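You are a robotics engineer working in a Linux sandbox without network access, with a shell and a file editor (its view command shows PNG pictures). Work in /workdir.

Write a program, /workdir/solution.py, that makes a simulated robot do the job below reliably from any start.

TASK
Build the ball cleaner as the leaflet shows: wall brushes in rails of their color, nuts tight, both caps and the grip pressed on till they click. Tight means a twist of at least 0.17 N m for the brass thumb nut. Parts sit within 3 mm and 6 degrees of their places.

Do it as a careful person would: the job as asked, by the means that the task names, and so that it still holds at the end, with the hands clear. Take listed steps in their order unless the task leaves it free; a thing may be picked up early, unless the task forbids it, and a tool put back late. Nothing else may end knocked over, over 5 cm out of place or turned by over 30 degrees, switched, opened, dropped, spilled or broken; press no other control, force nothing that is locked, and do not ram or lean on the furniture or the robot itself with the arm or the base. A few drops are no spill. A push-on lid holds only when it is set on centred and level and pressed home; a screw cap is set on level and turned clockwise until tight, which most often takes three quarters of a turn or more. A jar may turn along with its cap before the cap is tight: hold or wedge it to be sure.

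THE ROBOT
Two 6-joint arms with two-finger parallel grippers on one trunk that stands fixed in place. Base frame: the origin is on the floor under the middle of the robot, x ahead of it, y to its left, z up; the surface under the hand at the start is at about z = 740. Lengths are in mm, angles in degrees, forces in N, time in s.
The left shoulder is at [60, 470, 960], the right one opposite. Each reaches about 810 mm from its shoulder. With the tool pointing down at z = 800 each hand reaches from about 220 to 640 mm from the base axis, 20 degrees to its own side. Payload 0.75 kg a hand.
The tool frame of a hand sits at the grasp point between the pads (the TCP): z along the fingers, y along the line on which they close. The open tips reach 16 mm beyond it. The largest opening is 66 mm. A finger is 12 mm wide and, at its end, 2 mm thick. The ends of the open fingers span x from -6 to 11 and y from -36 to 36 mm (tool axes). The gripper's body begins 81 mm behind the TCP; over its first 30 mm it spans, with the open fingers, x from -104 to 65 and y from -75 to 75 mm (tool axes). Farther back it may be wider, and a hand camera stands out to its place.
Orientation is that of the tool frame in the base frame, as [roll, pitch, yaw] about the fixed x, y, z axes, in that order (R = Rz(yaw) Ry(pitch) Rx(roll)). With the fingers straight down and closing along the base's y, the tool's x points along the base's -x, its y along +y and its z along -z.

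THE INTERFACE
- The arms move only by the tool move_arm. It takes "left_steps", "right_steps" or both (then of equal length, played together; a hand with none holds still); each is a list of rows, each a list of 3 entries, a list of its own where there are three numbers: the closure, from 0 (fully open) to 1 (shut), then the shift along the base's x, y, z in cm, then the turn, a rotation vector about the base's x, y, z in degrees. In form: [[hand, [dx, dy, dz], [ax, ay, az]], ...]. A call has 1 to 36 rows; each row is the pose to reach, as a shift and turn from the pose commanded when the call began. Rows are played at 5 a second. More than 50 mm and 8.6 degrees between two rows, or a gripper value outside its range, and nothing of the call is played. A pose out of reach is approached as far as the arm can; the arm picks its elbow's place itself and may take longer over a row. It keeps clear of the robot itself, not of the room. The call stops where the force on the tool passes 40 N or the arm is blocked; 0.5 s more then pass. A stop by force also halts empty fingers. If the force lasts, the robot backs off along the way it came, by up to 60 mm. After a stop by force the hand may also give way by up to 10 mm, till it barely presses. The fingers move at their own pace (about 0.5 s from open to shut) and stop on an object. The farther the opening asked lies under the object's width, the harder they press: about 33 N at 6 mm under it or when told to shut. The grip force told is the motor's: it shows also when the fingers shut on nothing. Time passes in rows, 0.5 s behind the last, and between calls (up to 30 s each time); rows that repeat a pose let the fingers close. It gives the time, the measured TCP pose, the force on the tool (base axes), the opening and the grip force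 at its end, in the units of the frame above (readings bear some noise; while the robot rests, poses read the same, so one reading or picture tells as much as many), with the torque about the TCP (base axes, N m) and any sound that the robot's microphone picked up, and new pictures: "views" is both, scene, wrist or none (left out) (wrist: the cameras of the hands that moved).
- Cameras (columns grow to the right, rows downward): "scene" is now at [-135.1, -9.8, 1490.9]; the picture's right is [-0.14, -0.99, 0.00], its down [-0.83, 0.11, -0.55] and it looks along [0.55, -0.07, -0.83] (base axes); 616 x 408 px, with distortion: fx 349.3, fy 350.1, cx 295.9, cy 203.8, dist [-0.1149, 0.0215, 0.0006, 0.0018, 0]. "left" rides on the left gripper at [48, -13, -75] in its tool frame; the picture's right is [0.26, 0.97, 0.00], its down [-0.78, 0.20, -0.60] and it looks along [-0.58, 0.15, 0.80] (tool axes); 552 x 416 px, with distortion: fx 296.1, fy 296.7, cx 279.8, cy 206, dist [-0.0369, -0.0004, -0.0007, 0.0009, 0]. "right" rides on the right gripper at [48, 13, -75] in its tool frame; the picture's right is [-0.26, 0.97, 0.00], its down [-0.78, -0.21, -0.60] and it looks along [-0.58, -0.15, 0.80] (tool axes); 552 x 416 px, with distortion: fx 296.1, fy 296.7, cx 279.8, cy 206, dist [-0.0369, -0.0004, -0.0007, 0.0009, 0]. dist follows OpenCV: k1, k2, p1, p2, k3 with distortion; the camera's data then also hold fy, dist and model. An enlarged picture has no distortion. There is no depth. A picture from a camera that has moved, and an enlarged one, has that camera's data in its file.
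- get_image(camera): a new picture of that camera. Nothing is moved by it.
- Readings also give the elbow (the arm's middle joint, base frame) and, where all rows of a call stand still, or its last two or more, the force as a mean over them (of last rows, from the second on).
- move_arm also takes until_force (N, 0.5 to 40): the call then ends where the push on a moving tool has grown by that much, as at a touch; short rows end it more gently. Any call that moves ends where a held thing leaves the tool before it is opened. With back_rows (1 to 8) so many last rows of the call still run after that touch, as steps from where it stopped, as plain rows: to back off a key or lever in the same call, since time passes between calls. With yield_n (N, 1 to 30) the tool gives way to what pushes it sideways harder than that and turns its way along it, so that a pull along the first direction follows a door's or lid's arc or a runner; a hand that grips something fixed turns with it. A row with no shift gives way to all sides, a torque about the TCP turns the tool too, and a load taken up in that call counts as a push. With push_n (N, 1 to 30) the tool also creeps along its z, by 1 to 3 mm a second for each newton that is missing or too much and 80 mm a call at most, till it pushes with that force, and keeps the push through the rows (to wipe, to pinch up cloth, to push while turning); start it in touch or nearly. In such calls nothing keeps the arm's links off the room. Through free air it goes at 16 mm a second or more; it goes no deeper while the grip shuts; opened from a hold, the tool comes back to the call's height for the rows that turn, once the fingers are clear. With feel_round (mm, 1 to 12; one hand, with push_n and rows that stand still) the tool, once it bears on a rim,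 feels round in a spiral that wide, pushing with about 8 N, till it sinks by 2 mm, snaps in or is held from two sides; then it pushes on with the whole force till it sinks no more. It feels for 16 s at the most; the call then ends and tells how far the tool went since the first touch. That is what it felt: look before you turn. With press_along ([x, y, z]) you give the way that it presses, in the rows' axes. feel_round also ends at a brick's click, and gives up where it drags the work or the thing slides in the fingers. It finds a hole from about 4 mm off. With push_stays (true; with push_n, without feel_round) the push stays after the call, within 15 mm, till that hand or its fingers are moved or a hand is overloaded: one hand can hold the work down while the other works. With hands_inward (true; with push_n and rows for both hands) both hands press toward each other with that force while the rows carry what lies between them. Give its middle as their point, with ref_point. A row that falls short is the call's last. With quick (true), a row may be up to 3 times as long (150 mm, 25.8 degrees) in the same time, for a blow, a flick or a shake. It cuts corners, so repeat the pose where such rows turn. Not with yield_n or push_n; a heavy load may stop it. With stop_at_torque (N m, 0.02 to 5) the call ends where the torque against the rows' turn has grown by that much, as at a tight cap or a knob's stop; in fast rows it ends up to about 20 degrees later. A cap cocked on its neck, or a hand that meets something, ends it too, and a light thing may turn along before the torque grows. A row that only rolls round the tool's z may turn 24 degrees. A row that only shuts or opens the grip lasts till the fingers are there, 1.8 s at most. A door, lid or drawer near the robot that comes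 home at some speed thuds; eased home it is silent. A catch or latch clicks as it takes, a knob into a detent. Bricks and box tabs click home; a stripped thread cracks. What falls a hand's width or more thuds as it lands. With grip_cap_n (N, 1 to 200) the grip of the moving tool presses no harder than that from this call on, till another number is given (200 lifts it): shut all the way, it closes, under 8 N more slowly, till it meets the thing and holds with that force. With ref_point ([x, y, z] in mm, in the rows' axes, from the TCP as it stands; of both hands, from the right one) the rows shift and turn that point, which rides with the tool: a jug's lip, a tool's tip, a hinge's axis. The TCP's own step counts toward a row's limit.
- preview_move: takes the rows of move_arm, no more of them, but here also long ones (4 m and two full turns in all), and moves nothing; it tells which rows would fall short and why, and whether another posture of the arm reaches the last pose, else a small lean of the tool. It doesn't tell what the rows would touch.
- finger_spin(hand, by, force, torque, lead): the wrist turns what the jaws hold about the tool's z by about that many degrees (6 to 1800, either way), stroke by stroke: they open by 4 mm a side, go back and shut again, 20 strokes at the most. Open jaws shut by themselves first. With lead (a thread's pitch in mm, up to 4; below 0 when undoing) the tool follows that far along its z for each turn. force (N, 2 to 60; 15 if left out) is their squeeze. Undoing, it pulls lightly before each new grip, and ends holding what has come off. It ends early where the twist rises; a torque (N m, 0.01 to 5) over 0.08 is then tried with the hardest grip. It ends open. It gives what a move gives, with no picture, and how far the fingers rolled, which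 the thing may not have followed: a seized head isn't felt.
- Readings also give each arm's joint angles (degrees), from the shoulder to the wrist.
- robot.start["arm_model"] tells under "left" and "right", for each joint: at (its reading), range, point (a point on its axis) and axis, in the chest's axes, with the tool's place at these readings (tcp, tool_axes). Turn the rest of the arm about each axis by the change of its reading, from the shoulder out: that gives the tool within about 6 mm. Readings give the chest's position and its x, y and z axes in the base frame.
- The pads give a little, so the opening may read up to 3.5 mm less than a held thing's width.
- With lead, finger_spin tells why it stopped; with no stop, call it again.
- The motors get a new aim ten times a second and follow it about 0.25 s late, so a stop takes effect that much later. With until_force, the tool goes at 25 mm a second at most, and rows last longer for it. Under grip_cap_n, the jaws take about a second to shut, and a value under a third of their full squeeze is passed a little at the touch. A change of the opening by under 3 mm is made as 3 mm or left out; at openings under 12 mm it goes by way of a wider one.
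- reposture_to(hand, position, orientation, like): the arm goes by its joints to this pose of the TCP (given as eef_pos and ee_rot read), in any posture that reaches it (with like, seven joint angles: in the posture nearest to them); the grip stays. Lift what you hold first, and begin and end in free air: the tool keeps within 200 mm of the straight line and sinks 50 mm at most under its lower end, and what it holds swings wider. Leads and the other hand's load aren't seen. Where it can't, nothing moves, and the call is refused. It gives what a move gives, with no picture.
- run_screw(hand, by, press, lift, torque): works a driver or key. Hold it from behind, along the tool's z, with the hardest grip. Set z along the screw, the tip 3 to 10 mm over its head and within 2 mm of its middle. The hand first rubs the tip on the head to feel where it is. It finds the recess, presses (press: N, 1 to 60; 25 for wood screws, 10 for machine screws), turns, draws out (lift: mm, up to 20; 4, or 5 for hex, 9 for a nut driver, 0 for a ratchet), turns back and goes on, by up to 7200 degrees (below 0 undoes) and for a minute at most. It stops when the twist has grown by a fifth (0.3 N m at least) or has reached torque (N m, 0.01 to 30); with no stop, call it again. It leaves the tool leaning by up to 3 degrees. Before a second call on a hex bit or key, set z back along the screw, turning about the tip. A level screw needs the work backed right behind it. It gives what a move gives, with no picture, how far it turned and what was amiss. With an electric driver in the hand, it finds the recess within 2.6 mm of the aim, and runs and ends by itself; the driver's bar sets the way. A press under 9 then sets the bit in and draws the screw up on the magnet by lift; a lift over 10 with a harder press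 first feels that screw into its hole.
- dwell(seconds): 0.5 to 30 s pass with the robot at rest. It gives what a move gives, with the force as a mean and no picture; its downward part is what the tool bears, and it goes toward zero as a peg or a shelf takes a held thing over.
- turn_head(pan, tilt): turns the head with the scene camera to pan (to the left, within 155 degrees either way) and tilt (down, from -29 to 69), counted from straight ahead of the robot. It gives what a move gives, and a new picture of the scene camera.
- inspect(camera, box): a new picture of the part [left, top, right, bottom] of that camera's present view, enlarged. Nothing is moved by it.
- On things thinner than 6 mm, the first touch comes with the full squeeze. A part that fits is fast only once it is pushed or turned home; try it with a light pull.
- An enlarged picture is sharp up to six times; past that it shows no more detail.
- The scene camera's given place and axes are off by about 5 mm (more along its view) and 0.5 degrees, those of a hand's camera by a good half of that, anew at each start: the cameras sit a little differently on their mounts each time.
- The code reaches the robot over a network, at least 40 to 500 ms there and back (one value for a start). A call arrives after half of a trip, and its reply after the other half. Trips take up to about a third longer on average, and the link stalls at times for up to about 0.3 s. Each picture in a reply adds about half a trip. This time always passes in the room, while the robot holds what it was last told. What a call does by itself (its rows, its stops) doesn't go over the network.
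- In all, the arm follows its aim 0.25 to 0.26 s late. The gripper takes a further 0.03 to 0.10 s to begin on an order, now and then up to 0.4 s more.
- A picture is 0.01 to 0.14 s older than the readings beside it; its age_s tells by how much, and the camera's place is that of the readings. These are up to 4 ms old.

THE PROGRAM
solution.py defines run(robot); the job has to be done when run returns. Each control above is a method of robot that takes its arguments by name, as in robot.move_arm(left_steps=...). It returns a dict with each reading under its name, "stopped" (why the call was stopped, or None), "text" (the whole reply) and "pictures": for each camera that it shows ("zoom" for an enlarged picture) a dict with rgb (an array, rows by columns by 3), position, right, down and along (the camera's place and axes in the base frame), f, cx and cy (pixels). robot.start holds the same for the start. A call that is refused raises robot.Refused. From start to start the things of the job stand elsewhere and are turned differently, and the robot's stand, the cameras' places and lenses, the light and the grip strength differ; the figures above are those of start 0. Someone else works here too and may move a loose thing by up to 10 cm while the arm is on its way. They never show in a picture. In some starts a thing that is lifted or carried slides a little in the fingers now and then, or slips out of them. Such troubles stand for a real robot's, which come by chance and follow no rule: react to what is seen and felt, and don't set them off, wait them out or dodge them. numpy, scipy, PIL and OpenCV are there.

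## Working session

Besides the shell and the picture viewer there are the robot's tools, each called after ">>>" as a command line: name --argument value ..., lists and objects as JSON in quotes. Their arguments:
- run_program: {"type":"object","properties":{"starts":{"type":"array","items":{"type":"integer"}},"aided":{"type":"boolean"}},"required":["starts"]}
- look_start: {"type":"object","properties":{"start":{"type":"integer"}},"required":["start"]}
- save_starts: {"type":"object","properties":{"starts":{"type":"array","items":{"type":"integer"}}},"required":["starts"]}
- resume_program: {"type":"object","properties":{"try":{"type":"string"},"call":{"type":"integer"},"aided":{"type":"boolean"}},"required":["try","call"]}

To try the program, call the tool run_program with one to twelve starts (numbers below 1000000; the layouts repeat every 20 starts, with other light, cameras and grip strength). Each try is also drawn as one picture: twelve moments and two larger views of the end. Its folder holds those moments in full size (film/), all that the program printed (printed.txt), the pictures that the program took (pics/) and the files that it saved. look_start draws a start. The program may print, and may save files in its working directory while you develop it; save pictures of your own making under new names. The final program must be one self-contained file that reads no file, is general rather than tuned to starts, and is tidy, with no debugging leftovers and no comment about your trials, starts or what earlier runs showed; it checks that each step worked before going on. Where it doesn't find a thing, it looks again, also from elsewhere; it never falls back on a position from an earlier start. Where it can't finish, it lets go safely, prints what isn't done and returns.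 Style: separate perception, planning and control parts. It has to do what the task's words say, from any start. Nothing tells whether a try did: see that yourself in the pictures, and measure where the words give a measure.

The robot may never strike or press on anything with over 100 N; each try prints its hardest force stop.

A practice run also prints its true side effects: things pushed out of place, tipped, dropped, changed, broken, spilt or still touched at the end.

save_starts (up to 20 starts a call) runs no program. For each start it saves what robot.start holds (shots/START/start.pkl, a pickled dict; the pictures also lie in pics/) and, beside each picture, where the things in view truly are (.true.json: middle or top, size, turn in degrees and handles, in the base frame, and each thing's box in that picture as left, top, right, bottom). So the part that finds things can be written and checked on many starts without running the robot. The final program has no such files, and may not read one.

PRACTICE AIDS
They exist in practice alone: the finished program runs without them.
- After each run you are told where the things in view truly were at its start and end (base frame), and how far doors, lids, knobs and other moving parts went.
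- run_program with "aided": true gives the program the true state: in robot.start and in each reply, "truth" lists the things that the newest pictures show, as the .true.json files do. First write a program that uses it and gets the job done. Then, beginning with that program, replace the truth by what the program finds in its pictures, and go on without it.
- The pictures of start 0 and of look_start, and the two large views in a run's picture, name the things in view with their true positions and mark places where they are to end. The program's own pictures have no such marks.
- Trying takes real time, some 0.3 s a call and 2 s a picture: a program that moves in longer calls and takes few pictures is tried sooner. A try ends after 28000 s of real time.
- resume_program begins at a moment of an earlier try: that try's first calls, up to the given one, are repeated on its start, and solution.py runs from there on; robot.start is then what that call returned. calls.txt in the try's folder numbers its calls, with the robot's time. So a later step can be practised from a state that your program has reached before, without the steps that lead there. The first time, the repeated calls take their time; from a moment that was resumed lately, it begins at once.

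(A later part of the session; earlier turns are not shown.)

```bash
cd /workdir; diff -ru /tmp/src_032 src | head -400
```

```text
diff -ru /tmp/src_032/a_geometry.py src/a_geometry.py
--- /tmp/src_032/a_geometry.py	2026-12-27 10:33:56.989068549 +0000
+++ src/a_geometry.py	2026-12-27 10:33:57.004418190 +0000
@@ -8,7 +8,7 @@
 
 import cv2
 import numpy as np
-from scipy.linalg import block_diag
+from scipy.linalg import block_diag, eigvalsh
 from scipy.spatial import ConvexHull
 from scipy.spatial.transform import Rotation
 
diff -ru /tmp/src_032/b_parts.py src/b_parts.py
--- /tmp/src_032/b_parts.py	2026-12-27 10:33:56.989268769 +0000
+++ src/b_parts.py	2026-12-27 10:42:07.310816985 +0000
@@ -10,14 +10,15 @@
 FLOOR, RAIL_TOP, RIM, POST_TOP, STUD_TOP = 16, 64, 78, 57, 103
 
 
-# Each colour beside the table's: its tint, how far that may be off, and its least and most brightness.
-Colour = namedtuple("Colour", "tint slack dark bright")
+# Each colour beside the table's: its tint, how far that may be off, its least and most brightness,
+# and by how much a sheen may pale it.
+Colour = namedtuple("Colour", "tint slack dark bright sheen", defaults=[0])
 COLOURS = {
     "wood": Colour((1.17, 1.03, 0.81), 0.14, 0.55, 1.04), "cream": Colour((1.05, 1.02, 0.94), 0.09, 1.0, 1.5),
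     "black": Colour((1.03, 1.0, 0.97), 0.35, 0.0, 0.4), "grey": Colour((1.05, 1.0, 0.95), 0.18, 0.15, 0.9),
     "steel": Colour((1.04, 1.0, 0.96), 0.17, 0.45, 0.85), "brass": Colour((1.5, 1.12, 0.37), 0.22, 0.3, 0.8),
     "yellow": Colour((1.43, 1.17, 0.4), 0.3, 0.1, 0.6), "orange": Colour((1.73, 0.92, 0.35), 0.25, 0.25, 0.8),
-    "red": Colour((1.9, 0.62, 0.48), 0.33, 0.08, 0.7), "blue": Colour((0.52, 0.88, 1.6), 0.42, 0.08, 0.75),
+    "red": Colour((1.9, 0.62, 0.48), 0.33, 0.08, 0.78, 0.25), "blue": Colour((0.52, 0.88, 1.6), 0.42, 0.08, 0.8, 0.1),
     "teal": Colour((0.47, 1.28, 1.25), 0.27, 0.2, 0.85), "green": Colour((0.66, 1.45, 0.89), 0.18, 0.3, 0.65),
     "dark green": Colour((0.74, 1.31, 0.95), 0.3, 0.05, 0.5),
 }
@@ -46,7 +47,7 @@
 
 def wall_brush(colour, bristles):
     return [block((-3, 3), (-20, 20), (0, 60), colour),
-            block((-13, -3), (-12, 12), (4, 48), bristles, edges=False)]
+            block((-13, -3), (-12, 12), (9, 50), bristles, edges=False)]
 
 
 def rotor_shapes():
@@ -89,13 +90,11 @@
     "tub": (yaws(90), Model(studs()), 0.4), "rotor": (yaws(120), Model([SQUARE], 1), 0),
     "seal ring": (yaws(4), Model(ears("black")), 0.6), "lid": (yaws(4), Model(COLLAR + ears("cream")), 0.4),
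 }
-# A wall brush looks the same end for end, but for the bare strip over its bristles.
-END_FOR_END = pose((0, 0, 60), turn((180, 0, 0)))
 # Bare steel mirrors what lies round it, so only some of it shows its own colour.
 MIRRORING = ("crank",)
 ON_PEGS = {"seal ring": 12, "lid": 12}
 # After a fall, a wide part is first looked for by its round body, which is the same at all turns.
-BODIES = {"seal ring": Model(BAND, 3), "lid": Model(DISC, 3)}
+BODIES = {"floor brush": KINDS["floor brush"].model, "seal ring": Model(BAND, 3), "lid": Model(DISC, 3)}
 # The ways in which a fallen part comes to rest: toward which side it tips, and how far.
 TIPS = {
     "red wall brush": [(0, 90), (180, 90)], "blue wall brush": [(0, 90), (180, 90)],
diff -ru /tmp/src_032/c_vision.py src/c_vision.py
--- /tmp/src_032/c_vision.py	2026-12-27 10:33:56.989106569 +0000
+++ src/c_vision.py	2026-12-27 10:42:07.310566594 +0000
@@ -2,7 +2,7 @@
 # Perception: fitting the models to pictures
 # =============================================================================
 
-Fit = namedtuple("Fit", "pose cov share count")
+Fit = namedtuple("Fit", "pose cov share weakest count")
 OVEREXPOSED = 246
 
 
@@ -62,7 +62,9 @@
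             level = np.where(clipped, np.float32(1.4), balanced / tint).min(2, keepdims=True)
             balanced = np.maximum(balanced, level * tint)
             brightness = balanced.mean(2)
-            off = np.square(balanced / brightness[..., None] - tint).sum(2) / colour.slack ** 2
+            away = balanced / brightness[..., None] - tint
+            away -= np.clip(away @ (1 - tint) / np.square(1 - tint).sum(), 0, colour.sheen)[..., None] * (1 - tint)
+            off = np.square(away).sum(2) / colour.slack ** 2
             beyond = (brightness - np.clip(brightness, colour.dark, colour.bright)) / 0.07
             self._likeness[name] = np.exp(-off ** 2 - beyond ** 2)
         return self._likeness[name]
@@ -184,19 +186,6 @@
             picture.colour_share(apply(placed, beside[free]), [colours[i] for i in free], white) if len(free) else 0)
 
 
-def contest(picture, white, model, placed, rival, blockers):
-    """By how much a model's colours show better at one pose than at a rival one, where the two differ."""
-    points, colours = model.surface(inverse(placed)[:3, 3], 2000)
-    points, local = apply(placed, points), inverse(rival)
-    met = model.trace(np.tile(local[:3, 3], (len(points), 1)), apply(local, 2 * points))
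-    others = [number and model.shapes[number - 1].colour for number in met[range(len(met)), np.argmax(met > 0, axis=1)]]
-    telling = [i for i in np.flatnonzero(~hidden(points, blockers)) if others[i] and others[i] != colours[i]]
-    if len(telling) < 40:
-        return 0
-    own, other = (picture.colour_share(points[telling], [names[i] for i in telling], white) for names in (colours, others))
-    return own - other
-
-
 def search(outline, placed, cov, keep=4):
     """Draws poses from the prior and returns the few whose edges lie nearest to the picture's."""
     picture, random = outline.picture, np.random.default_rng(0)
@@ -238,7 +227,7 @@
 
 
 def refine(outline, prior, cov, twist, windows=(2.5, 1.8, 1.2, 0.9)):
-    """Pulls the outline onto the nearest edges; returns the twist, its information and the support."""
+    """Pulls the outline onto the nearest edges; returns the twist, its information and two shares."""
     stiffness = np.linalg.inv(cov)
     for window in windows:
         pixels, normals, motion = outline.view(prior @ twist_pose(twist))
@@ -253,24 +242,26 @@
             pull = rows.T @ (weights * offsets).sum(1)
             change = np.linalg.solve(information + stiffness, pull - stiffness @ twist)
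         twist = twist + change
-    return twist, information, float(nearness.max(1).mean())
+    support = nearness.max(1)
+    weakest = eigvalsh(normals.T * support @ normals, normals.T @ normals + np.eye(2))[0]
+    return twist, information, float(support.mean()), float(weakest)
 
 
 def fit(picture, members, prior, cov, blockers=()):
     """The pose of a group of models in the camera's frame, from a prior with its covariance.
 
-    The result's share tells how much of the outline lies on edges of the picture.
+    The result tells what share of the outline lies on edges of the picture: in all, and in its weakest direction.
     """
     outline = Outline(picture, members, prior, blockers)
     if len(outline) < 12:
-        return Fit(prior, cov, 0.0, len(outline))
+        return Fit(prior, cov, 0.0, 0.0, len(outline))
     stiffness = np.linalg.inv(cov)
     tries = [refine(outline, prior, cov, seed) for seed in [np.zeros(6)] + search(outline, prior, cov)]
     twist = max(tries, key=lambda found: found[2] - 0.004 * found[0] @ stiffness @ found[0])[0]
     outline = Outline(picture, members, prior @ twist_pose(twist), blockers)
     if len(outline) < 12:
-        return Fit(prior, cov, 0.0, len(outline))
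-    twist, information, share = refine(outline, prior, cov, twist, (1.8, 1.2, 0.9, 0.9))
-    return Fit(prior @ twist_pose(twist), np.linalg.inv(information + stiffness), share, len(outline))
+        return Fit(prior, cov, 0.0, 0.0, len(outline))
+    twist, information, *shares = refine(outline, prior, cov, twist, (1.8, 1.2, 0.9, 0.9))
+    return Fit(prior @ twist_pose(twist), np.linalg.inv(information + stiffness), *shares, len(outline))
 
 
diff -ru /tmp/src_032/e_scene.py src/e_scene.py
--- /tmp/src_032/e_scene.py	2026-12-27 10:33:56.989151149 +0000
+++ src/e_scene.py	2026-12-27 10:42:07.311169535 +0000
@@ -6,7 +6,7 @@
 Area = namedtuple("Area", "middle half")
 # How a thing lies on its patch of ground, how far it may be off that, and how near to and far from the tub.
 Stance = namedtuple("Stance", "rest slack fallen zone", defaults=[(0, np.inf)])
-Sighting = namedtuple("Sighting", "score ground stance shot")
+Sighting = namedtuple("Sighting", "score count ground stance shot")
 TABLE_HEIGHT = 740.0
 TABLE = Area((500, 0), (250, 560))
 TILES = [Area((x, y), (148, 210)) for x in (292, 578) for y in (0, 390, -390)]
@@ -16,12 +16,14 @@
 # Each further survey is made with another pan and tilt of the head, and asks a lower score of a sighting.
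 SURVEYS = [(0, 46, 0.98), (14, 54, 0.92), (-14, 54, 0.88), (0, 38, 0.84)]
 BASES = ("board", "tub")
-BEARERS = (*BASES, "floor brush", "lid")
-FALLEN_SLACK, ASLANT_SLACK = spread(0, 0, 1.5, 4, 4, 0), spread(3, 3, 14, 7, 7, 2)
-DETAIL_SLACK = spread(0.5, 0.5, 0.5, 0.3, 0.3, 1.5)
+BEARERS = (*BASES, "floor brush", "lid", "port cap")
+FALLEN_SLACK, DETAIL_SLACK = spread(0, 0, 1.5, 4, 4, 0), spread(0.5, 0.5, 0.5, 0.3, 0.3, 1.5)
 # The heights, tilts and zones at which a wide part may lie: on low things, on the tub, or leaning against that.
 ASLANT = [(15, 0, (0, np.inf)), (25, 14, (100, np.inf)), (85, 0, (0, 80)), (100, 0, (0, 80)), (92, 13, (0, 80)),
           (90, 26, (0, 80)), (40, 25, (70, 190)), (50, 34, (60, 150)), (58, 42, (60, 150)), (66, 50, (60, 150))]
+# The floor brush is narrower; it may also lie in the tub, on its post.
+BRUSH_ASLANT = [(8, 8, (100, np.inf)), (17, 20, (100, np.inf)), (28, 36, (90, 140)), (38, 52, (80, 130)),
+                (60, 5, (0, 35)), (70, 20, (0, 50)), (46, 40, (0, 35)), (56, 56, (10, 60))]
 
 
 def standing(shift, yaw):
@@ -38,8 +40,9 @@
 def all_stances(thing):
     """The stances in which a thing may be found after a fall; a wide one may lie aslant on other things."""
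     stances = [laid_out(thing)] + [Stance(rest, FALLEN_SLACK, True) for rest in rests(thing.name)]
-    return stances + [Stance(pose(height * UP, turn((0, tilt, 0))), ASLANT_SLACK, True, zone)
-                      for height, tilt, zone in ASLANT if thing.name in BODIES]
+    aslant, play = (BRUSH_ASLANT, 4) if thing.name == "floor brush" else (ASLANT, 14)
+    return stances + [Stance(pose(height * UP, turn((0, tilt, 0))), spread(3, 3, play, 7, 7, 2), True, zone)
+                      for height, tilt, zone in aslant if thing.name in BODIES]
 
 
 def looks(thing, stance):
@@ -172,24 +175,22 @@
         return found.share >= FINGERS_SHARE
 
     def realign(self, shot, thing):
-        """Tells apart the poses in which a thing looks nearly the same; returns whether it was much mistaken."""
+        """Tells apart the turns at which a thing looks nearly the same; returns whether it was much mistaken."""
+        if thing.name not in LOOKALIKES or tilt_of(thing.pose) > 65:
+            return False
         placed, blockers, white = thing.seen_from(shot.camera)[0], self.blockers(shot, [thing]), self.white_of(shot)
-        if thing.name in WALL_BRUSHES:
-            lead = contest(shot.picture, white, thing.model, placed, placed @ END_FOR_END, blockers)
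-            mistake = END_FOR_END if lead < -0.1 else np.eye(4)
-        else:
-            turns, detail, weight = LOOKALIKES[thing.name]
-            fits = [fit(shot.picture, [(detail, np.eye(4))], guess, DETAIL_SLACK, blockers + [(thing.model, guess)])
-                    for guess in placed @ turns]
-            best = max(fits, key=lambda found: found.share
-                       + weight * colour_fit(shot.picture, white, detail, found.pose, ())[0])
-            mistake = min(turns, key=lambda other: angle_between(placed @ other, best.pose))
+        turns, detail, weight = LOOKALIKES[thing.name]
+        fits = [fit(shot.picture, [(detail, np.eye(4))], guess, DETAIL_SLACK, blockers + [(thing.model, guess)])
+                for guess in placed @ turns]
+        best = max(fits, key=lambda found: found.share
+                   + weight * colour_fit(shot.picture, white, detail, found.pose, ())[0])
+        mistake = min(turns, key=lambda other: angle_between(placed @ other, best.pose))
         thing.recast(mistake)
         return angle_between(mistake, np.eye(4)) > 10
 
     def recheck(self, part):
-        """Looks from the head at a part that had fallen; returns whether it was mistaken for a lookalike pose."""
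-        if not part.fallen or part.name not in (*WALL_BRUSHES, *BODIES):
+        """Looks from the head at a part with ears that had fallen; returns whether its turn was mistaken."""
+        if not part.fallen or part.name not in ON_PEGS:
             return False
         shot = self.zoom(part.corners)
         return bool(self.measure(shot, part)) and self.realign(shot, part)
@@ -248,7 +249,7 @@
             ground = found.pose
         inside, beside = colour_fit(shot.picture, white, model, ground @ stance.rest, blockers)
         if thing.name in MIRRORING:
-            inside = max(inside, min(0.85, 2 * inside))
+            inside, beside = max(inside, min(0.85, 2 * inside)), min(beside, 0.3)
         elif thing.name == "board":
             inside += COVERED_SHARE
         placed = shot.camera.pose @ ground
@@ -256,10 +257,12 @@
             - 0.1 * sum(alike(placed @ stance.rest, miss, 6, not thing.period) for miss in thing.misses)
         middle, normal = (ground @ stance.rest)[:3, [3, 2]].T
         edge_on = thing.name in BODIES and abs(normal @ middle) < 0.15 * np.linalg.norm(middle)
+        if stance.fallen:
+            score -= 0.004 * tilt_of(placed) ** 2 / stance.slack[3, 3] + (found.weakest < 0.6 * thing.share)
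         plain = inside > 0.5 and found.share > thing.share and found.count >= ENOUGH_POINTS and not edge_on \
             and shot.picture.shows(apply(ground @ stance.rest, thing.model.hull)).mean() > 0.85 \
             and not self.explained(shot, thing, ground @ stance.rest)
-        return Sighting(score if plain else score - 1, placed, stance, shot)
+        return Sighting(score if plain else score - 1, found.count, placed, stance, shot)
 
     def sightings(self, shot, thing, area, stances):
         """The poses in an area at which a picture seems to show a thing, the best first."""
@@ -269,10 +272,11 @@
         return sorted(found, key=lambda sighting: -sighting.score)
 
     def accept(self, thing, sightings):
-        """Takes a thing to lie at the best of some sightings if that is good; tells whether it is."""
-        score, placed, stance, shot = max(sightings, key=lambda sighting: sighting.score, default=[0] * 4)
-        if score < self.good_score:
+        """Takes a thing to lie at the good sighting that explains the most edges; tells whether there is one."""
+        good = [sighting for sighting in sightings if sighting.score >= self.good_score]
+        if not good:
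             return False
+        _, _, placed, stance, shot = max(good, key=lambda sighting: sighting.score + 0.35 * np.log(sighting.count))
         boards = [] if thing.name in BASES else self.named("board")
         index = self.support(placed[None, :2, 3], boards).argmax()
         parent = ([self.table] + boards)[index]
@@ -283,11 +287,14 @@
         thing.put(parent, local @ stance.rest, carried(inverse(stance.rest), standing(12, yaw) + stance.slack))
         thing.doubt = carried(inverse(stance.rest), standing(4, yaw))
         thing.fallen = stance.fallen
-        if stance.fallen and thing.name in (*WALL_BRUSHES, *BODIES):
+        if stance.fallen:
             self.realign(shot, thing)
         self.measure(shot, thing)
         if stance.fallen and thing.name in BODIES:
             self.keep_above(thing, boards)
+            sight = thing.seen_from(shot.camera)[0]
+            sight = np.r_[sight[:3, 3] @ sight[:3, :3] / np.linalg.norm(sight[:3, 3]), 0, 0, 0]
+            thing.doubt = thing.doubt + np.outer(15 * sight, 15 * sight) + spread(0, 0, 0, 6, 6, 0)
         return True
 
     def keep_above(self, thing, boards):
diff -ru /tmp/src_032/ea_plan.py src/ea_plan.py
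--- /tmp/src_032/ea_plan.py	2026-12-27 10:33:56.989252639 +0000
+++ src/ea_plan.py	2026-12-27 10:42:07.311491225 +0000
@@ -174,15 +174,16 @@
         return joints is not None and abs(joints[5]) < 165 and abs(joints[3]) < 100 and joints[4] > 10
 
     def workable(self, arm, tool, rise, opening, but):
-        """Tells whether an arm can come straight down to a pose from some height."""
-        return self.reaches(arm, lifted(tool, rise)) and self.reaches(arm, tool) and self.clear(tool, opening, but)
+        """Tells whether an arm can come straight down to a pose from some height, and has not often failed to."""
+        return arm.failures(tool) < 2 and self.reaches(arm, lifted(tool, rise)) and self.reaches(arm, tool) \
+            and self.clear(tool, opening, but)
 
     def awkwardness(self, arm, tool):
         """A cost for turning the wrist far, for holding it straight, for reaching far and for earlier setbacks."""
         away = tool[:3, 3] - arm.shoulder
         twist = wrap(yaw_of(tool @ DOWN) - np.degrees(np.arctan2(away[1], away[0])))
         return (twist / 130) ** 2 + (22 / (arm.bend(tool) + 1)) ** 2 + (arm.stretch(tool) / 600) ** 4 \
-            + SETBACK * sum(alike(tool, setback, 50) for setback in arm.setbacks)
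+            + SETBACK * arm.failures(tool)
 
     def holds(self, thing, where, choices):
         """Yields the workable styles of some grasps on a thing at a pose as (cost, arm, grasp), best first."""
@@ -282,9 +283,10 @@
     def detour(self, part, holds, places):
         """One of some arms and grasps, and a stop on the way to some places; with no places, any stop will do.
 
-        A wall brush that gets nowhere from its back is stood on end, from where it tips onto its bristles.
+        A wall brush that gets nowhere from the side that it lies on is stood on end, to tip onto the other one.
         """
-        on_end = self.stops(part, [np.eye(4)])
+        on_bristles = part.name in WALL_BRUSHES and part.pose[2, 0] > 0.5
+        on_end = self.stops(part, [pose((0, 0, 1.2), turn((0, 22, 0))) if on_bristles else np.eye(4)])
         stops = chain(self.stages(part, places), on_end, self.stages(part, on_end)) if places \
             else self.stops(part, rests(part.name))
         for stop in stops if holds else ():
diff -ru /tmp/src_032/f_control.py src/f_control.py
--- /tmp/src_032/f_control.py	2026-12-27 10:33:56.989137579 +0000
+++ src/f_control.py	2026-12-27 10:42:07.311562935 +0000
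@@ -70,6 +70,9 @@
         self.aim = self.aim + gain * (self.joints + slack - self.aim)
         self.unsure *= 1 - gain * slid
 
+    def failures(self, goal):
+        return sum(alike(goal, setback, 50) for setback in self.setbacks)
+
     def tool_at(self, joints):
         return self.chain.links(self.linkage.true_joints(joints))[0] @ self.tool.local
 
@@ -117,6 +120,8 @@
 
     def paced(self, way, speed):
         """One posture for each row, starting and ending gently."""
+        way = [way[0], *(joints for a, b in zip(way, way[1:])
+                         for joints in np.linspace(a, b, int(np.abs(b - a).max() / 20) + 2)[1:])]
         rows = np.r_[0, np.cumsum(self.effort(way, speed))]
         count = int(np.ceil(rows[-1] + 1.5))
         paces = np.minimum(1, np.minimum(np.arange(count) + 1, np.arange(count)[::-1] + 0.5) / 2)
diff -ru /tmp/src_032/h_job.py src/h_job.py
--- /tmp/src_032/h_job.py	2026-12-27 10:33:56.989166669 +0000
+++ src/h_job.py	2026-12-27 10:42:07.311740305 +0000
@@ -81,8 +81,8 @@
                 part.miss()
                 raise
             self.skills.approach(arm, part, grasp)
-            doubtful = part.name == "rotor" or part.fallen and part.name in WALL_BRUSHES
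-            if self.planner.seat_of(part, step) or doubtful and self.scene.realign(self.scene.hand_shot(arm), part):
+            if self.planner.seat_of(part, step) \
+                    or part.name == "rotor" and self.scene.realign(self.scene.hand_shot(arm), part):
                 return
             self.skills.take(arm, part)
         place = self.planner.place(arm, part, self.planner.seats(part, step))
@@ -95,6 +95,8 @@
             self.skills.insert(arm, part, place)
             part.fast = self.body.clicks > clicks
             self.skills.release(arm, part, place)
+            if part.name == "rotor" and part.fallen:
+                self.scene.realign(self.scene.hand_shot(arm), part)
 
     def press_home(self, part):
         """Presses a part on, and any other one that has come off meanwhile, until all have clicked."""
```

```bash
cd /workdir; cat src/a_geometry.py src/b_parts.py
```

```text
"""Builds the ball cleaner from its leaflet with two soft arms and three cameras.

Lengths are in mm, angles in degrees, and poses are 4 x 4 matrices in the base frame.
"""
from collections import namedtuple
from functools import cached_property
from itertools import chain, islice

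import cv2
import numpy as np
from scipy.linalg import block_diag, eigvalsh
from scipy.spatial import ConvexHull
from scipy.spatial.transform import Rotation

# =============================================================================
# Geometry: poses and solid shapes
# =============================================================================


def turn(vector):
    """Rotation matrix of a rotation vector."""
    return cv2.Rodrigues(np.radians(np.asarray(vector, float)))[0]


def turn_vector(rotation):
    return Rotation.from_matrix(rotation).as_rotvec(degrees=True)


def pose(position=(0, 0, 0), rotation=None):
    matrix = np.eye(4)
    matrix[:3, 3] = position
    if rotation is not None:
        matrix[:3, :3] = rotation
    return matrix


def upright(x=0.0, y=0.0, z=0.0, yaw=0.0):
    return pose((x, y, z), turn((0, 0, yaw)))


def inverse(matrix):
    return pose(-matrix[:3, :3].T @ matrix[:3, 3], matrix[:3, :3].T)


def apply(matrix, points):
    return np.asarray(points, float) @ matrix[:3, :3].T + matrix[:3, 3]


def twist_pose(twist):
    """Pose of six numbers: a shift and a rotation vector."""
    return pose(twist[:3], turn(twist[3:]))


def pose_twist(matrix):
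    return np.r_[matrix[:3, 3], turn_vector(matrix[:3, :3])]


def adjoint(matrix):
    """Takes a small twist of the frame `matrix` to the frame that it is given in."""
    rotation = matrix[:3, :3]
    result = np.kron(np.eye(2), rotation)
    result[:3, 3:] = np.radians(np.cross(matrix[:3, 3], rotation.T).T)
    return result


def spread(*sigmas):
    """Covariance of independent errors."""
    return np.diag(np.square(np.array(sigmas, float)))


def carried(matrix, cov):
    """The covariance of a twist of the frame `matrix`, in the frame that it is given in."""
    return adjoint(matrix) @ cov @ adjoint(matrix).T


def yaw_of(matrix):
    return np.degrees(np.arctan2(matrix[1, 0] - matrix[0, 1], matrix[0, 0] + matrix[1, 1]))


def tilt_of(matrix):
    return np.degrees(np.arccos(np.clip(matrix[2, 2], -1, 1)))


def angle_between(first, second):
    return np.linalg.norm(turn_vector(first[:3, :3].T @ second[:3, :3]))


def yaws(step):
    return [upright(yaw=yaw) for yaw in range(0, 360, step)]


def lifted(matrix, height):
    return pose((0, 0, height)) @ matrix


def wrap(angle, period=360.0):
    return (angle + period / 2) % period - period / 2


def polar(radius, angle):
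    return radius * np.cos(np.radians(angle)), radius * np.sin(np.radians(angle))


def along(start, end, step):
    """Evenly spaced points inside a line, with its direction at each."""
    start, end = np.asarray(start, float), np.asarray(end, float)
    length = np.linalg.norm(end - start)
    count = max(1, round(length / step))
    points = start + np.outer((np.arange(count) + 0.5) / count, end - start)
    return points, np.tile((end - start) / length, (count, 1))


UP = np.array([0.0, 0.0, 1.0])
CUBE = np.array([(x, y, z) for x in (-1, 1) for y in (-1, 1) for z in (-1, 1)])


class Round:
    """An upright cylinder or cone; without a colour it is a hole."""

    def __init__(self, radius, low, high, colour=None, at=(0, 0), top_radius=None, edges=True):
        self.radii = (radius, radius if top_radius is None else top_radius)
        self.low, self.high, self.colour, self.edges = low, high, colour, edges
        self.at = np.array(at, float)
        self.bounds = (np.r_[self.at - max(self.radii), low], np.r_[self.at + max(self.radii), high])

    def radius_at(self, z):
        return np.interp(z, (self.low, self.high), self.radii)

    def holds(self, x, y, z):
        near = np.hypot(x - self.at[0], y - self.at[1]) <= self.radius_at(z)
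        return near & (z >= self.low) & (z <= self.high)

    def corners(self, step):
        """Points on its edges, each with the normals of the two faces that meet there."""
        for z, radius in zip((self.low, self.high), self.radii):
            count = max(12, round(2 * np.pi * radius / step))
            out = np.c_[(*polar(1, np.arange(count) * 360 / count), np.zeros(count))]
            yield np.r_[self.at, z] + radius * out, out, np.tile(UP, (count, 1))

    def flanks(self, step):
        """Points on its axis with their radii, from which its outline is found."""
        points = along((*self.at, self.low), (*self.at, self.high), step)[0]
        return np.c_[points, self.radius_at(points[:, 2])]


class Prism:
    """An upright prism on a convex outline; without a colour it is a hole."""

    def __init__(self, outline, low, high, colour=None, edges=True):
        outline = np.array(outline, float)
        self.outline = outline[ConvexHull(outline).vertices]
        self.low, self.high, self.colour, self.edges = low, high, colour, edges
        sides = np.roll(self.outline, -1, axis=0) - self.outline
        self.normals = np.c_[sides[:, 1], -sides[:, 0], np.zeros(len(sides))]
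        self.normals /= np.linalg.norm(self.normals, axis=1, keepdims=True)
        self.bounds = (np.r_[outline.min(0), low], np.r_[outline.max(0), high])

    def holds(self, x, y, z):
        within = True
        for corner, normal in zip(self.outline, self.normals):
            within = within & ((x - corner[0]) * normal[0] + (y - corner[1]) * normal[1] <= 0)
        return within & (z >= self.low) & (z <= self.high)

    def corners(self, step):
        for i, (corner, normal) in enumerate(zip(self.outline, self.normals)):
            following = self.outline[(i + 1) % len(self.outline)]
            lines = [((*corner, z), (*following, z), UP) for z in (self.low, self.high)]
            if normal @ self.normals[i - 1] < 0.6:
                lines.append(((*corner, self.low), (*corner, self.high), self.normals[i - 1]))
            for start, end, other in lines:
                points = along(start, end, step)[0]
                yield points, np.tile(normal, (len(points), 1)), np.tile(other, (len(points), 1))

    def flanks(self, step):
        return np.zeros((0, 4))


def block(xs, ys, zs, colour=None, yaw=0.0, edges=True):
    outline = np.array([(x, y) for x in xs for y in ys], float) @ turn((0, 0, yaw))[:2, :2].T
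    return Prism(outline, *zs, colour, edges)


def rounded(circles, low, high, colour):
    """A prism drawn tight round some circles, each given as (x, y, radius)."""
    angles = np.arange(0, 360, 15)
    outline = np.vstack([np.c_[polar(radius, angles)] + (x, y) for x, y, radius in circles])
    return Prism(outline, low, high, colour)


class Model:
    """A part made of shapes, added or cut away in their order, with points on its edges."""

    def __init__(self, shapes, step=2.5, cell=0.5):
        self.shapes, self.cell = shapes, cell
        solids = [shape for shape in shapes if shape.colour]
        self.low = np.min([shape.bounds[0] for shape in solids], axis=0)
        self.high = np.max([shape.bounds[1] for shape in solids], axis=0)
        self.size = np.linalg.norm(self.high - self.low)
        self.hull = np.vstack([corner[0] for shape in solids for corner in shape.corners(step)])
        drawn = [shape for shape in shapes if shape.edges]
        found = [corner for shape in drawn for corner in shape.corners(step)]
        points, first, second = (np.vstack(column) for column in zip(*found))
        filled = sum(self.holds(points + 0.2 * (a * first + b * second)).astype(int)
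                     for a in (-1, 1) for b in (-1, 1))
        real = filled % 2 == 1
        self.points, self.tangents = points[real], np.cross(first, second)[real]
        self.flanks = np.vstack([np.zeros((0, 4))] + [s.flanks(step) for s in drawn if s.colour])

    def holds(self, points):
        filled = np.zeros(len(points), bool)
        for shape in self.shapes:
            filled[shape.holds(*points.T)] = bool(shape.colour)
        return filled

    @cached_property
    def cells(self):
        """The part as a grid of shape numbers (0 is empty), to trace lines of sight through."""
        axes = [np.arange(a + self.cell / 2, b, self.cell) for a, b in zip(self.low, self.high)]
        cells = np.zeros([len(axis) for axis in axes], np.uint8)
        for i, shape in enumerate(self.shapes):
            box = tuple(slice(*np.searchsorted(axis, ends)) for axis, ends in zip(axes, zip(*shape.bounds)))
            within = shape.holds(*np.ix_(*(axis[span] for axis, span in zip(axes, box))))
            cells[box][within] = i + 1 if shape.colour else 0
        return cells

    @cached_property
    def relief(self):
        """The height of the part over each cell of its ground plan, with a border of nothing."""
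        filled = self.cells > 0
        tops = self.low[2] + self.cell * (filled.shape[2] - filled[..., ::-1].argmax(2))
        return np.pad(np.where(filled.any(2), tops, -np.inf), 1, constant_values=-np.inf)

    def top(self, spots):
        index = np.clip((spots - self.low[:2]) / self.cell + 1, 0, np.array(self.relief.shape) - 1)
        return self.relief[tuple(index.astype(int).T)]

    def edges(self, eye):
        """Edge points with their directions and a spot in the free air beside each.

        They take in the outlines of round sides as seen from `eye`.
        """
        centres, radii = self.flanks[:, :3], self.flanks[:, 3]
        toward = eye[:2] - centres[:, :2]
        bearing = np.degrees(np.arctan2(toward[:, 1], toward[:, 0]))
        half = np.degrees(np.arccos(np.minimum(radii / np.linalg.norm(toward, axis=1), 1)))
        found = [(self.points, self.tangents, self.points)]
        for side in (-1, 1):
            out = np.c_[(*polar(1, bearing + side * half), np.zeros(len(radii)))]
            rim = centres + out * radii[:, None]
            real = ~self.holds(rim + 0.3 * out) & self.holds(rim - 0.3 * out)
            found.append((rim[real], np.tile(UP, (real.sum(), 1)), (rim + self.cell * out)[real]))
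        return [np.vstack(column) for column in zip(*found)]

    def trace(self, starts, ends):
        """Shape numbers met along straight lines, one row for each line."""
        span = ends - starts
        span[np.abs(span) < 1e-9] = 1e-9
        a, b = (self.low - starts) / span, (self.high - starts) / span
        enter = np.maximum(np.minimum(a, b).max(1), 0)
        leave = np.minimum(np.maximum(a, b).min(1), 1)
        crossing = enter < leave
        if not crossing.any():
            return np.zeros((len(starts), 1), np.uint8)
        first = (starts + enter[:, None] * span - self.low)[crossing] / self.cell
        inside = ((leave - enter)[:, None] * span)[crossing] / self.cell
        count = int(np.linalg.norm(inside, axis=1).max() / 1.5) + 1
        shares = (np.arange(count, dtype=np.float32) + 0.5) / count
        index = tuple(np.clip((first[:, k, None] + inside[:, k, None] * shares).astype(int), 0, size - 1)
                      for k, size in enumerate(self.cells.shape))
        met = np.zeros((len(starts), count), np.uint8)
        met[crossing] = self.cells[index]
        return met

    def surface(self, eye, count):
        """Some points on the faces that are seen from `eye`, with their colours."""
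        filled = np.argwhere(self.cells[::2, ::2, ::2])
        inner = self.low + (2 * filled[np.random.default_rng(0).integers(len(filled), size=count)] + 0.5) * self.cell
        toward = (eye - inner) / np.linalg.norm(eye - inner, axis=1, keepdims=True)
        shares = np.arange(0, self.size, 1.0)
        lines = inner[:, None] + toward[:, None] * shares[::-1, None]
        index = ((lines - self.low) / self.cell).astype(int)
        inside = np.all((lines >= self.low) & (index < self.cells.shape), axis=2)
        met = np.zeros(inside.shape, np.uint8)
        met[inside] = self.cells[tuple(index[inside].T)]
        first = np.arange(count), np.argmax(met > 0, axis=1)
        return lines[first], [self.shapes[number - 1].colour for number in met[first]]

    def hides(self, points, eye):
        toward = eye - points
        starts = points + 3 * self.cell * toward / np.linalg.norm(toward, axis=1, keepdims=True)
        return np.count_nonzero(self.trace(starts, np.tile(eye, (len(points), 1))), axis=1) > 1


class Wedge:
    """A convex lump of the robot: it hides what lies behind it and has a few sharp edges."""

    def __init__(self, vertices, lines=()):
        self.vertices = np.array(vertices, float)
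        self.planes = ConvexHull(self.vertices).equations
        sampled = [along(start, end, 1.5) for start, end in lines]
        self.points = np.vstack([np.zeros((0, 3))] + [points for points, _ in sampled])
        self.tangents = np.vstack([np.zeros((0, 3))] + [tangents for _, tangents in sampled])

    def edges(self, eye):
        return self.points, self.tangents, self.points

    def meets(self, points, margin):
        return np.any(np.all(points @ self.planes[:, :3].T + self.planes[:, 3] < margin, axis=1))

    def hides(self, points, eye):
        height = points @ self.planes[:, :3].T + self.planes[:, 3]
        rate = (eye - points) @ self.planes[:, :3].T
        crossing = -height / np.where(np.abs(rate) < 1e-9, 1e-9, rate)
        enter = np.where(rate < 0, crossing, 0).max(1)
        leave = np.where(rate >= 0, crossing, 1).min(1)
        return np.maximum(enter, 0) < leave


# =============================================================================
# The kit: shapes of the parts, their seats in the leaflet, and the robot's hand
# =============================================================================

EARS = np.array([0, -110, 110])
STUDS = [polar(88, angle) for angle in EARS]
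RAILS = {135: "red", -135: "blue", -45: "red", 45: "blue"}
PORT = (-46, 0)
CRANK_PIN, CRANK_TOP = (0, -62.5), 10
FLOOR, RAIL_TOP, RIM, POST_TOP, STUD_TOP = 16, 64, 78, 57, 103


# Each colour beside the table's: its tint, how far that may be off, its least and most brightness,
# and by how much a sheen may pale it.
Colour = namedtuple("Colour", "tint slack dark bright sheen", defaults=[0])
COLOURS = {
    "wood": Colour((1.17, 1.03, 0.81), 0.14, 0.55, 1.04), "cream": Colour((1.05, 1.02, 0.94), 0.09, 1.0, 1.5),
    "black": Colour((1.03, 1.0, 0.97), 0.35, 0.0, 0.4), "grey": Colour((1.05, 1.0, 0.95), 0.18, 0.15, 0.9),
    "steel": Colour((1.04, 1.0, 0.96), 0.17, 0.45, 0.85), "brass": Colour((1.5, 1.12, 0.37), 0.22, 0.3, 0.8),
    "yellow": Colour((1.43, 1.17, 0.4), 0.3, 0.1, 0.6), "orange": Colour((1.73, 0.92, 0.35), 0.25, 0.25, 0.8),
    "red": Colour((1.9, 0.62, 0.48), 0.33, 0.08, 0.78, 0.25), "blue": Colour((0.52, 0.88, 1.6), 0.42, 0.08, 0.8, 0.1),
    "teal": Colour((0.47, 1.28, 1.25), 0.27, 0.2, 0.85), "green": Colour((0.66, 1.45, 0.89), 0.18, 0.3, 0.65),
    "dark green": Colour((0.74, 1.31, 0.95), 0.3, 0.05, 0.5),
}


def studs():
    return [shape for at in STUDS
            for shape in (Round(11, 8, RIM, "dark green", at), Round(3, RIM, STUD_TOP - 1, "steel", at))]


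def tub_shapes():
    shapes = [rounded([(x, y, 19.5) for x in (-75.5, 75.5) for y in (-75.5, 75.5)], 0, 8, "dark green"),
              Round(74.5, 8, 72.5, "dark green"), Round(79, 72.5, RIM, "dark green"), Round(70, FLOOR, RIM),
              Round(4, FLOOR, POST_TOP - 4, "steel"), *studs()]
    heights = (FLOOR, RAIL_TOP)
    for angle, colour in RAILS.items():
        shapes += [block((56.5, 69.5), (-24.5, 24.5), heights, colour, angle),
                   block((59.75, 66.25), (-20.25, 20.25), heights, None, angle),
                   block((55, 60), (-16, 16), heights, None, angle)]
    return shapes


def ears(colour):
    return [shape for at in STUDS for shape in (Round(11, 0, 5, colour, at), Round(3.9, 0, 5, None, at))]


def wall_brush(colour, bristles):
    return [block((-3, 3), (-20, 20), (0, 60), colour),
            block((-13, -3), (-12, 12), (9, 50), bristles, edges=False)]


def rotor_shapes():
    paddles = [block((0, 44), (-1.75, 1.75), (1, 28), "orange", angle) for angle in (60, 180, -60)]
    return paddles + [Round(10.5, 0, 30, "orange"), Round(6, 30, 69, "steel"), SQUARE, Round(3, 79.5, 87.5, "steel")]


SQUARE = block((-4.25, 4.25), (-4.25, 4.25), (69, 79.5), "steel")
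BAND = [Round(79.5, 0, 5, "black"), Round(70.3, 0, 5)]
DISC = [Round(79, 0, 5, "cream"), Round(10.2, 0, 5)]
COLLAR = [Round(25, 5, 17, "cream", PORT), Round(22, 0, 17, None, PORT)]
# `period` is the turn after which a thing looks the same again: 0 for a round one.
# `share` is the least share of its outline that shows as edges in a picture.
Kind = namedtuple("Kind", "period share model")
KINDS = {
    "board": Kind(180, 0.38, Model([block((-140, 140), (-160, 160), (0, 9), "wood")], 6, 1.5)),
    "tub": Kind(360, 0.42, Model(tub_shapes(), 3, 1)),
    "floor brush": Kind(0, 0.48, Model([Round(47, 0, 2.5, "black"), Round(45, 2.5, 13, "yellow", edges=False),
                                        Round(11.5, 2.5, 24, "black"), Round(4.4, 0, 24)])),
    "red wall brush": Kind(360, 0.48, Model(wall_brush("red", "black"))),
    "blue wall brush": Kind(360, 0.48, Model(wall_brush("blue", "grey"))),
    "rotor": Kind(360, 0.48, Model(rotor_shapes())),
    "seal ring": Kind(360, 0.48, Model(BAND + ears("black"), 3)),
    "lid": Kind(360, 0.4, Model(DISC + COLLAR + ears("cream"), 3)),
    "nut": Kind(0, 0.56, Model([Round(6.75, 0, 7, "brass"), Round(12.4, 7, 17, "brass"), Round(3.7, 0, 14)], 2)),
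    "port cap": Kind(0, 0.58, Model([Round(29, 0, 11.5, "green"), Round(27, 11.5, 13, "green", edges=False),
                                     Round(25.5, 0, 9)])),
    "bushing": Kind(0, 0.6, Model([Round(9.5, 0, 6.5, "teal"), Round(14.9, 6.5, 19, "teal"), Round(6.4, 0, 19)], 2)),
    "crank": Kind(360, 0.47, Model([rounded([(0, 0, 12), (*CRANK_PIN, 9)], 0, 10, "steel"),
                                    block((-4.6, 4.6), (-4.6, 4.6), (0, 10)), Round(4, 10, 34, "steel", CRANK_PIN)], 2)),
    "shaft cap": Kind(0, 0.6, Model([Round(10.3, 0, 12.5, "black"), Round(5, 12.5, 15.5, "black", edges=False)], 2)),
    "grip": Kind(0, 0.56, Model([Round(10.8, 0, 31, "red"), Round(12.4, 31, 37, "red"),
                                 Round(6, 37, 40, "red", edges=False), Round(4.5, 0, 26)], 2)),
}
WALL_BRUSHES = ("red wall brush", "blue wall brush")
KIT = ["board", "board", "tub", "lid", "seal ring", "floor brush", "rotor", *WALL_BRUSHES * 2,
       "port cap", "crank", "grip", "bushing", "nut", "nut", "nut", "shaft cap"]
# These things look the same at some turns but for a detail, whose colours count by a weight beside its edges.
LOOKALIKES = {
    "tub": (yaws(90), Model(studs()), 0.4), "rotor": (yaws(120), Model([SQUARE], 1), 0),
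    "seal ring": (yaws(4), Model(ears("black")), 0.6), "lid": (yaws(4), Model(COLLAR + ears("cream")), 0.4),
}
# Bare steel mirrors what lies round it, so only some of it shows its own colour.
MIRRORING = ("crank",)
ON_PEGS = {"seal ring": 12, "lid": 12}
# After a fall, a wide part is first looked for by its round body, which is the same at all turns.
BODIES = {"floor brush": KINDS["floor brush"].model, "seal ring": Model(BAND, 3), "lid": Model(DISC, 3)}
# The ways in which a fallen part comes to rest: toward which side it tips, and how far.
TIPS = {
    "red wall brush": [(0, 90), (180, 90)], "blue wall brush": [(0, 90), (180, 90)],
    "rotor": [(0, 108), (120, 108), (-120, 108)], "crank": [(0, 90), (180, 90)], "grip": [(0, 87)],
    "nut": [(0, 51), (0, 90), (0, 180)], "bushing": [(0, 50), (0, 90), (0, 180)],
    "port cap": [(0, 90), (0, 180)], "shaft cap": [(0, 90), (0, 180)],
}


def rests(name):
    """The poses in which a part can lie, each over the middle of its patch of ground."""
    poses = []
    for side, angle in [(0, 0)] * (name not in WALL_BRUSHES) + TIPS.get(name, []):
        rotation = turn((*polar(angle, side + 90), 0))
        points = KINDS[name].model.hull @ rotation.T
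        poses.append(pose(-np.r_[(points.min(0) + points.max(0))[:2] / 2, points[:, 2].min()], rotation))
    return poses


def finger(side):
    """The blade and the root of one finger, from the middle of its pad."""
    def mirrored(points):
        return [(x, side * y, z) for x, y, z in points]

    blade = [(x, y, 17.7) for x in (-2.2, 8.8) for y in (0, 3)]
    blade += [(x, y, -41.3) for x, y in ((21.3, 0), (-21.7, 3), (21.3, 26), (-21.7, 26))]
    lines = (((7.9, 0.3, 16.7), (-1.5, 0.3, 16.7)), ((7.9, 1.5, 16.7), (16.9, 16.9, -24.3)),
             ((-1.5, 0, 16.7), (-15.6, 3.8, -24.3)))
    root = [(x, y, z) for y in (3, 36)
            for x, z in ((19, -35), (27, -41), (32, -54), (32, -79), (-28, -79), (-20, -39))]
    return Wedge(mirrored(blade), [mirrored(line) for line in lines]), Wedge(mirrored(root))


FINGERS = {side: finger(side) for side in (-1, 1)}


def fingers(width):
    return [(lump, pose((0, side * width / 2, 0))) for side in (-1, 1) for lump in FINGERS[side]]


def box(xs, ys, zs):
    return Wedge([(x, y, z) for x in xs for y in ys for z in zs])


PALM = [box((-104, 65), (-40, 40), (-81, -150)), box((-35, 35), (-75, 75), (-75, -125)),
        box((-40, 40), (-40, 40), (-125, -235)), box((35, 70), (-35, 35), (-62, -90))]
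PALM_CORNERS = np.vstack([lump.vertices for lump in PALM])
TRUNK = box((-300, 142), (-650, 650), (870, 902))
DOWN = pose(rotation=np.diag([-1.0, 1.0, -1.0]))
PINCH = np.array([3.0, 0.0, 11.0])
TIP = 6.7
OPEN = 66.0


def hand_pose(spot, yaw=0.0, lean=0.0):
    """The tool's pose with the fingers' pinch at a spot; it leans toward its camera."""
    return upright(*spot, yaw) @ pose(rotation=turn((0, -lean, 0))) @ DOWN @ pose(-PINCH)
```

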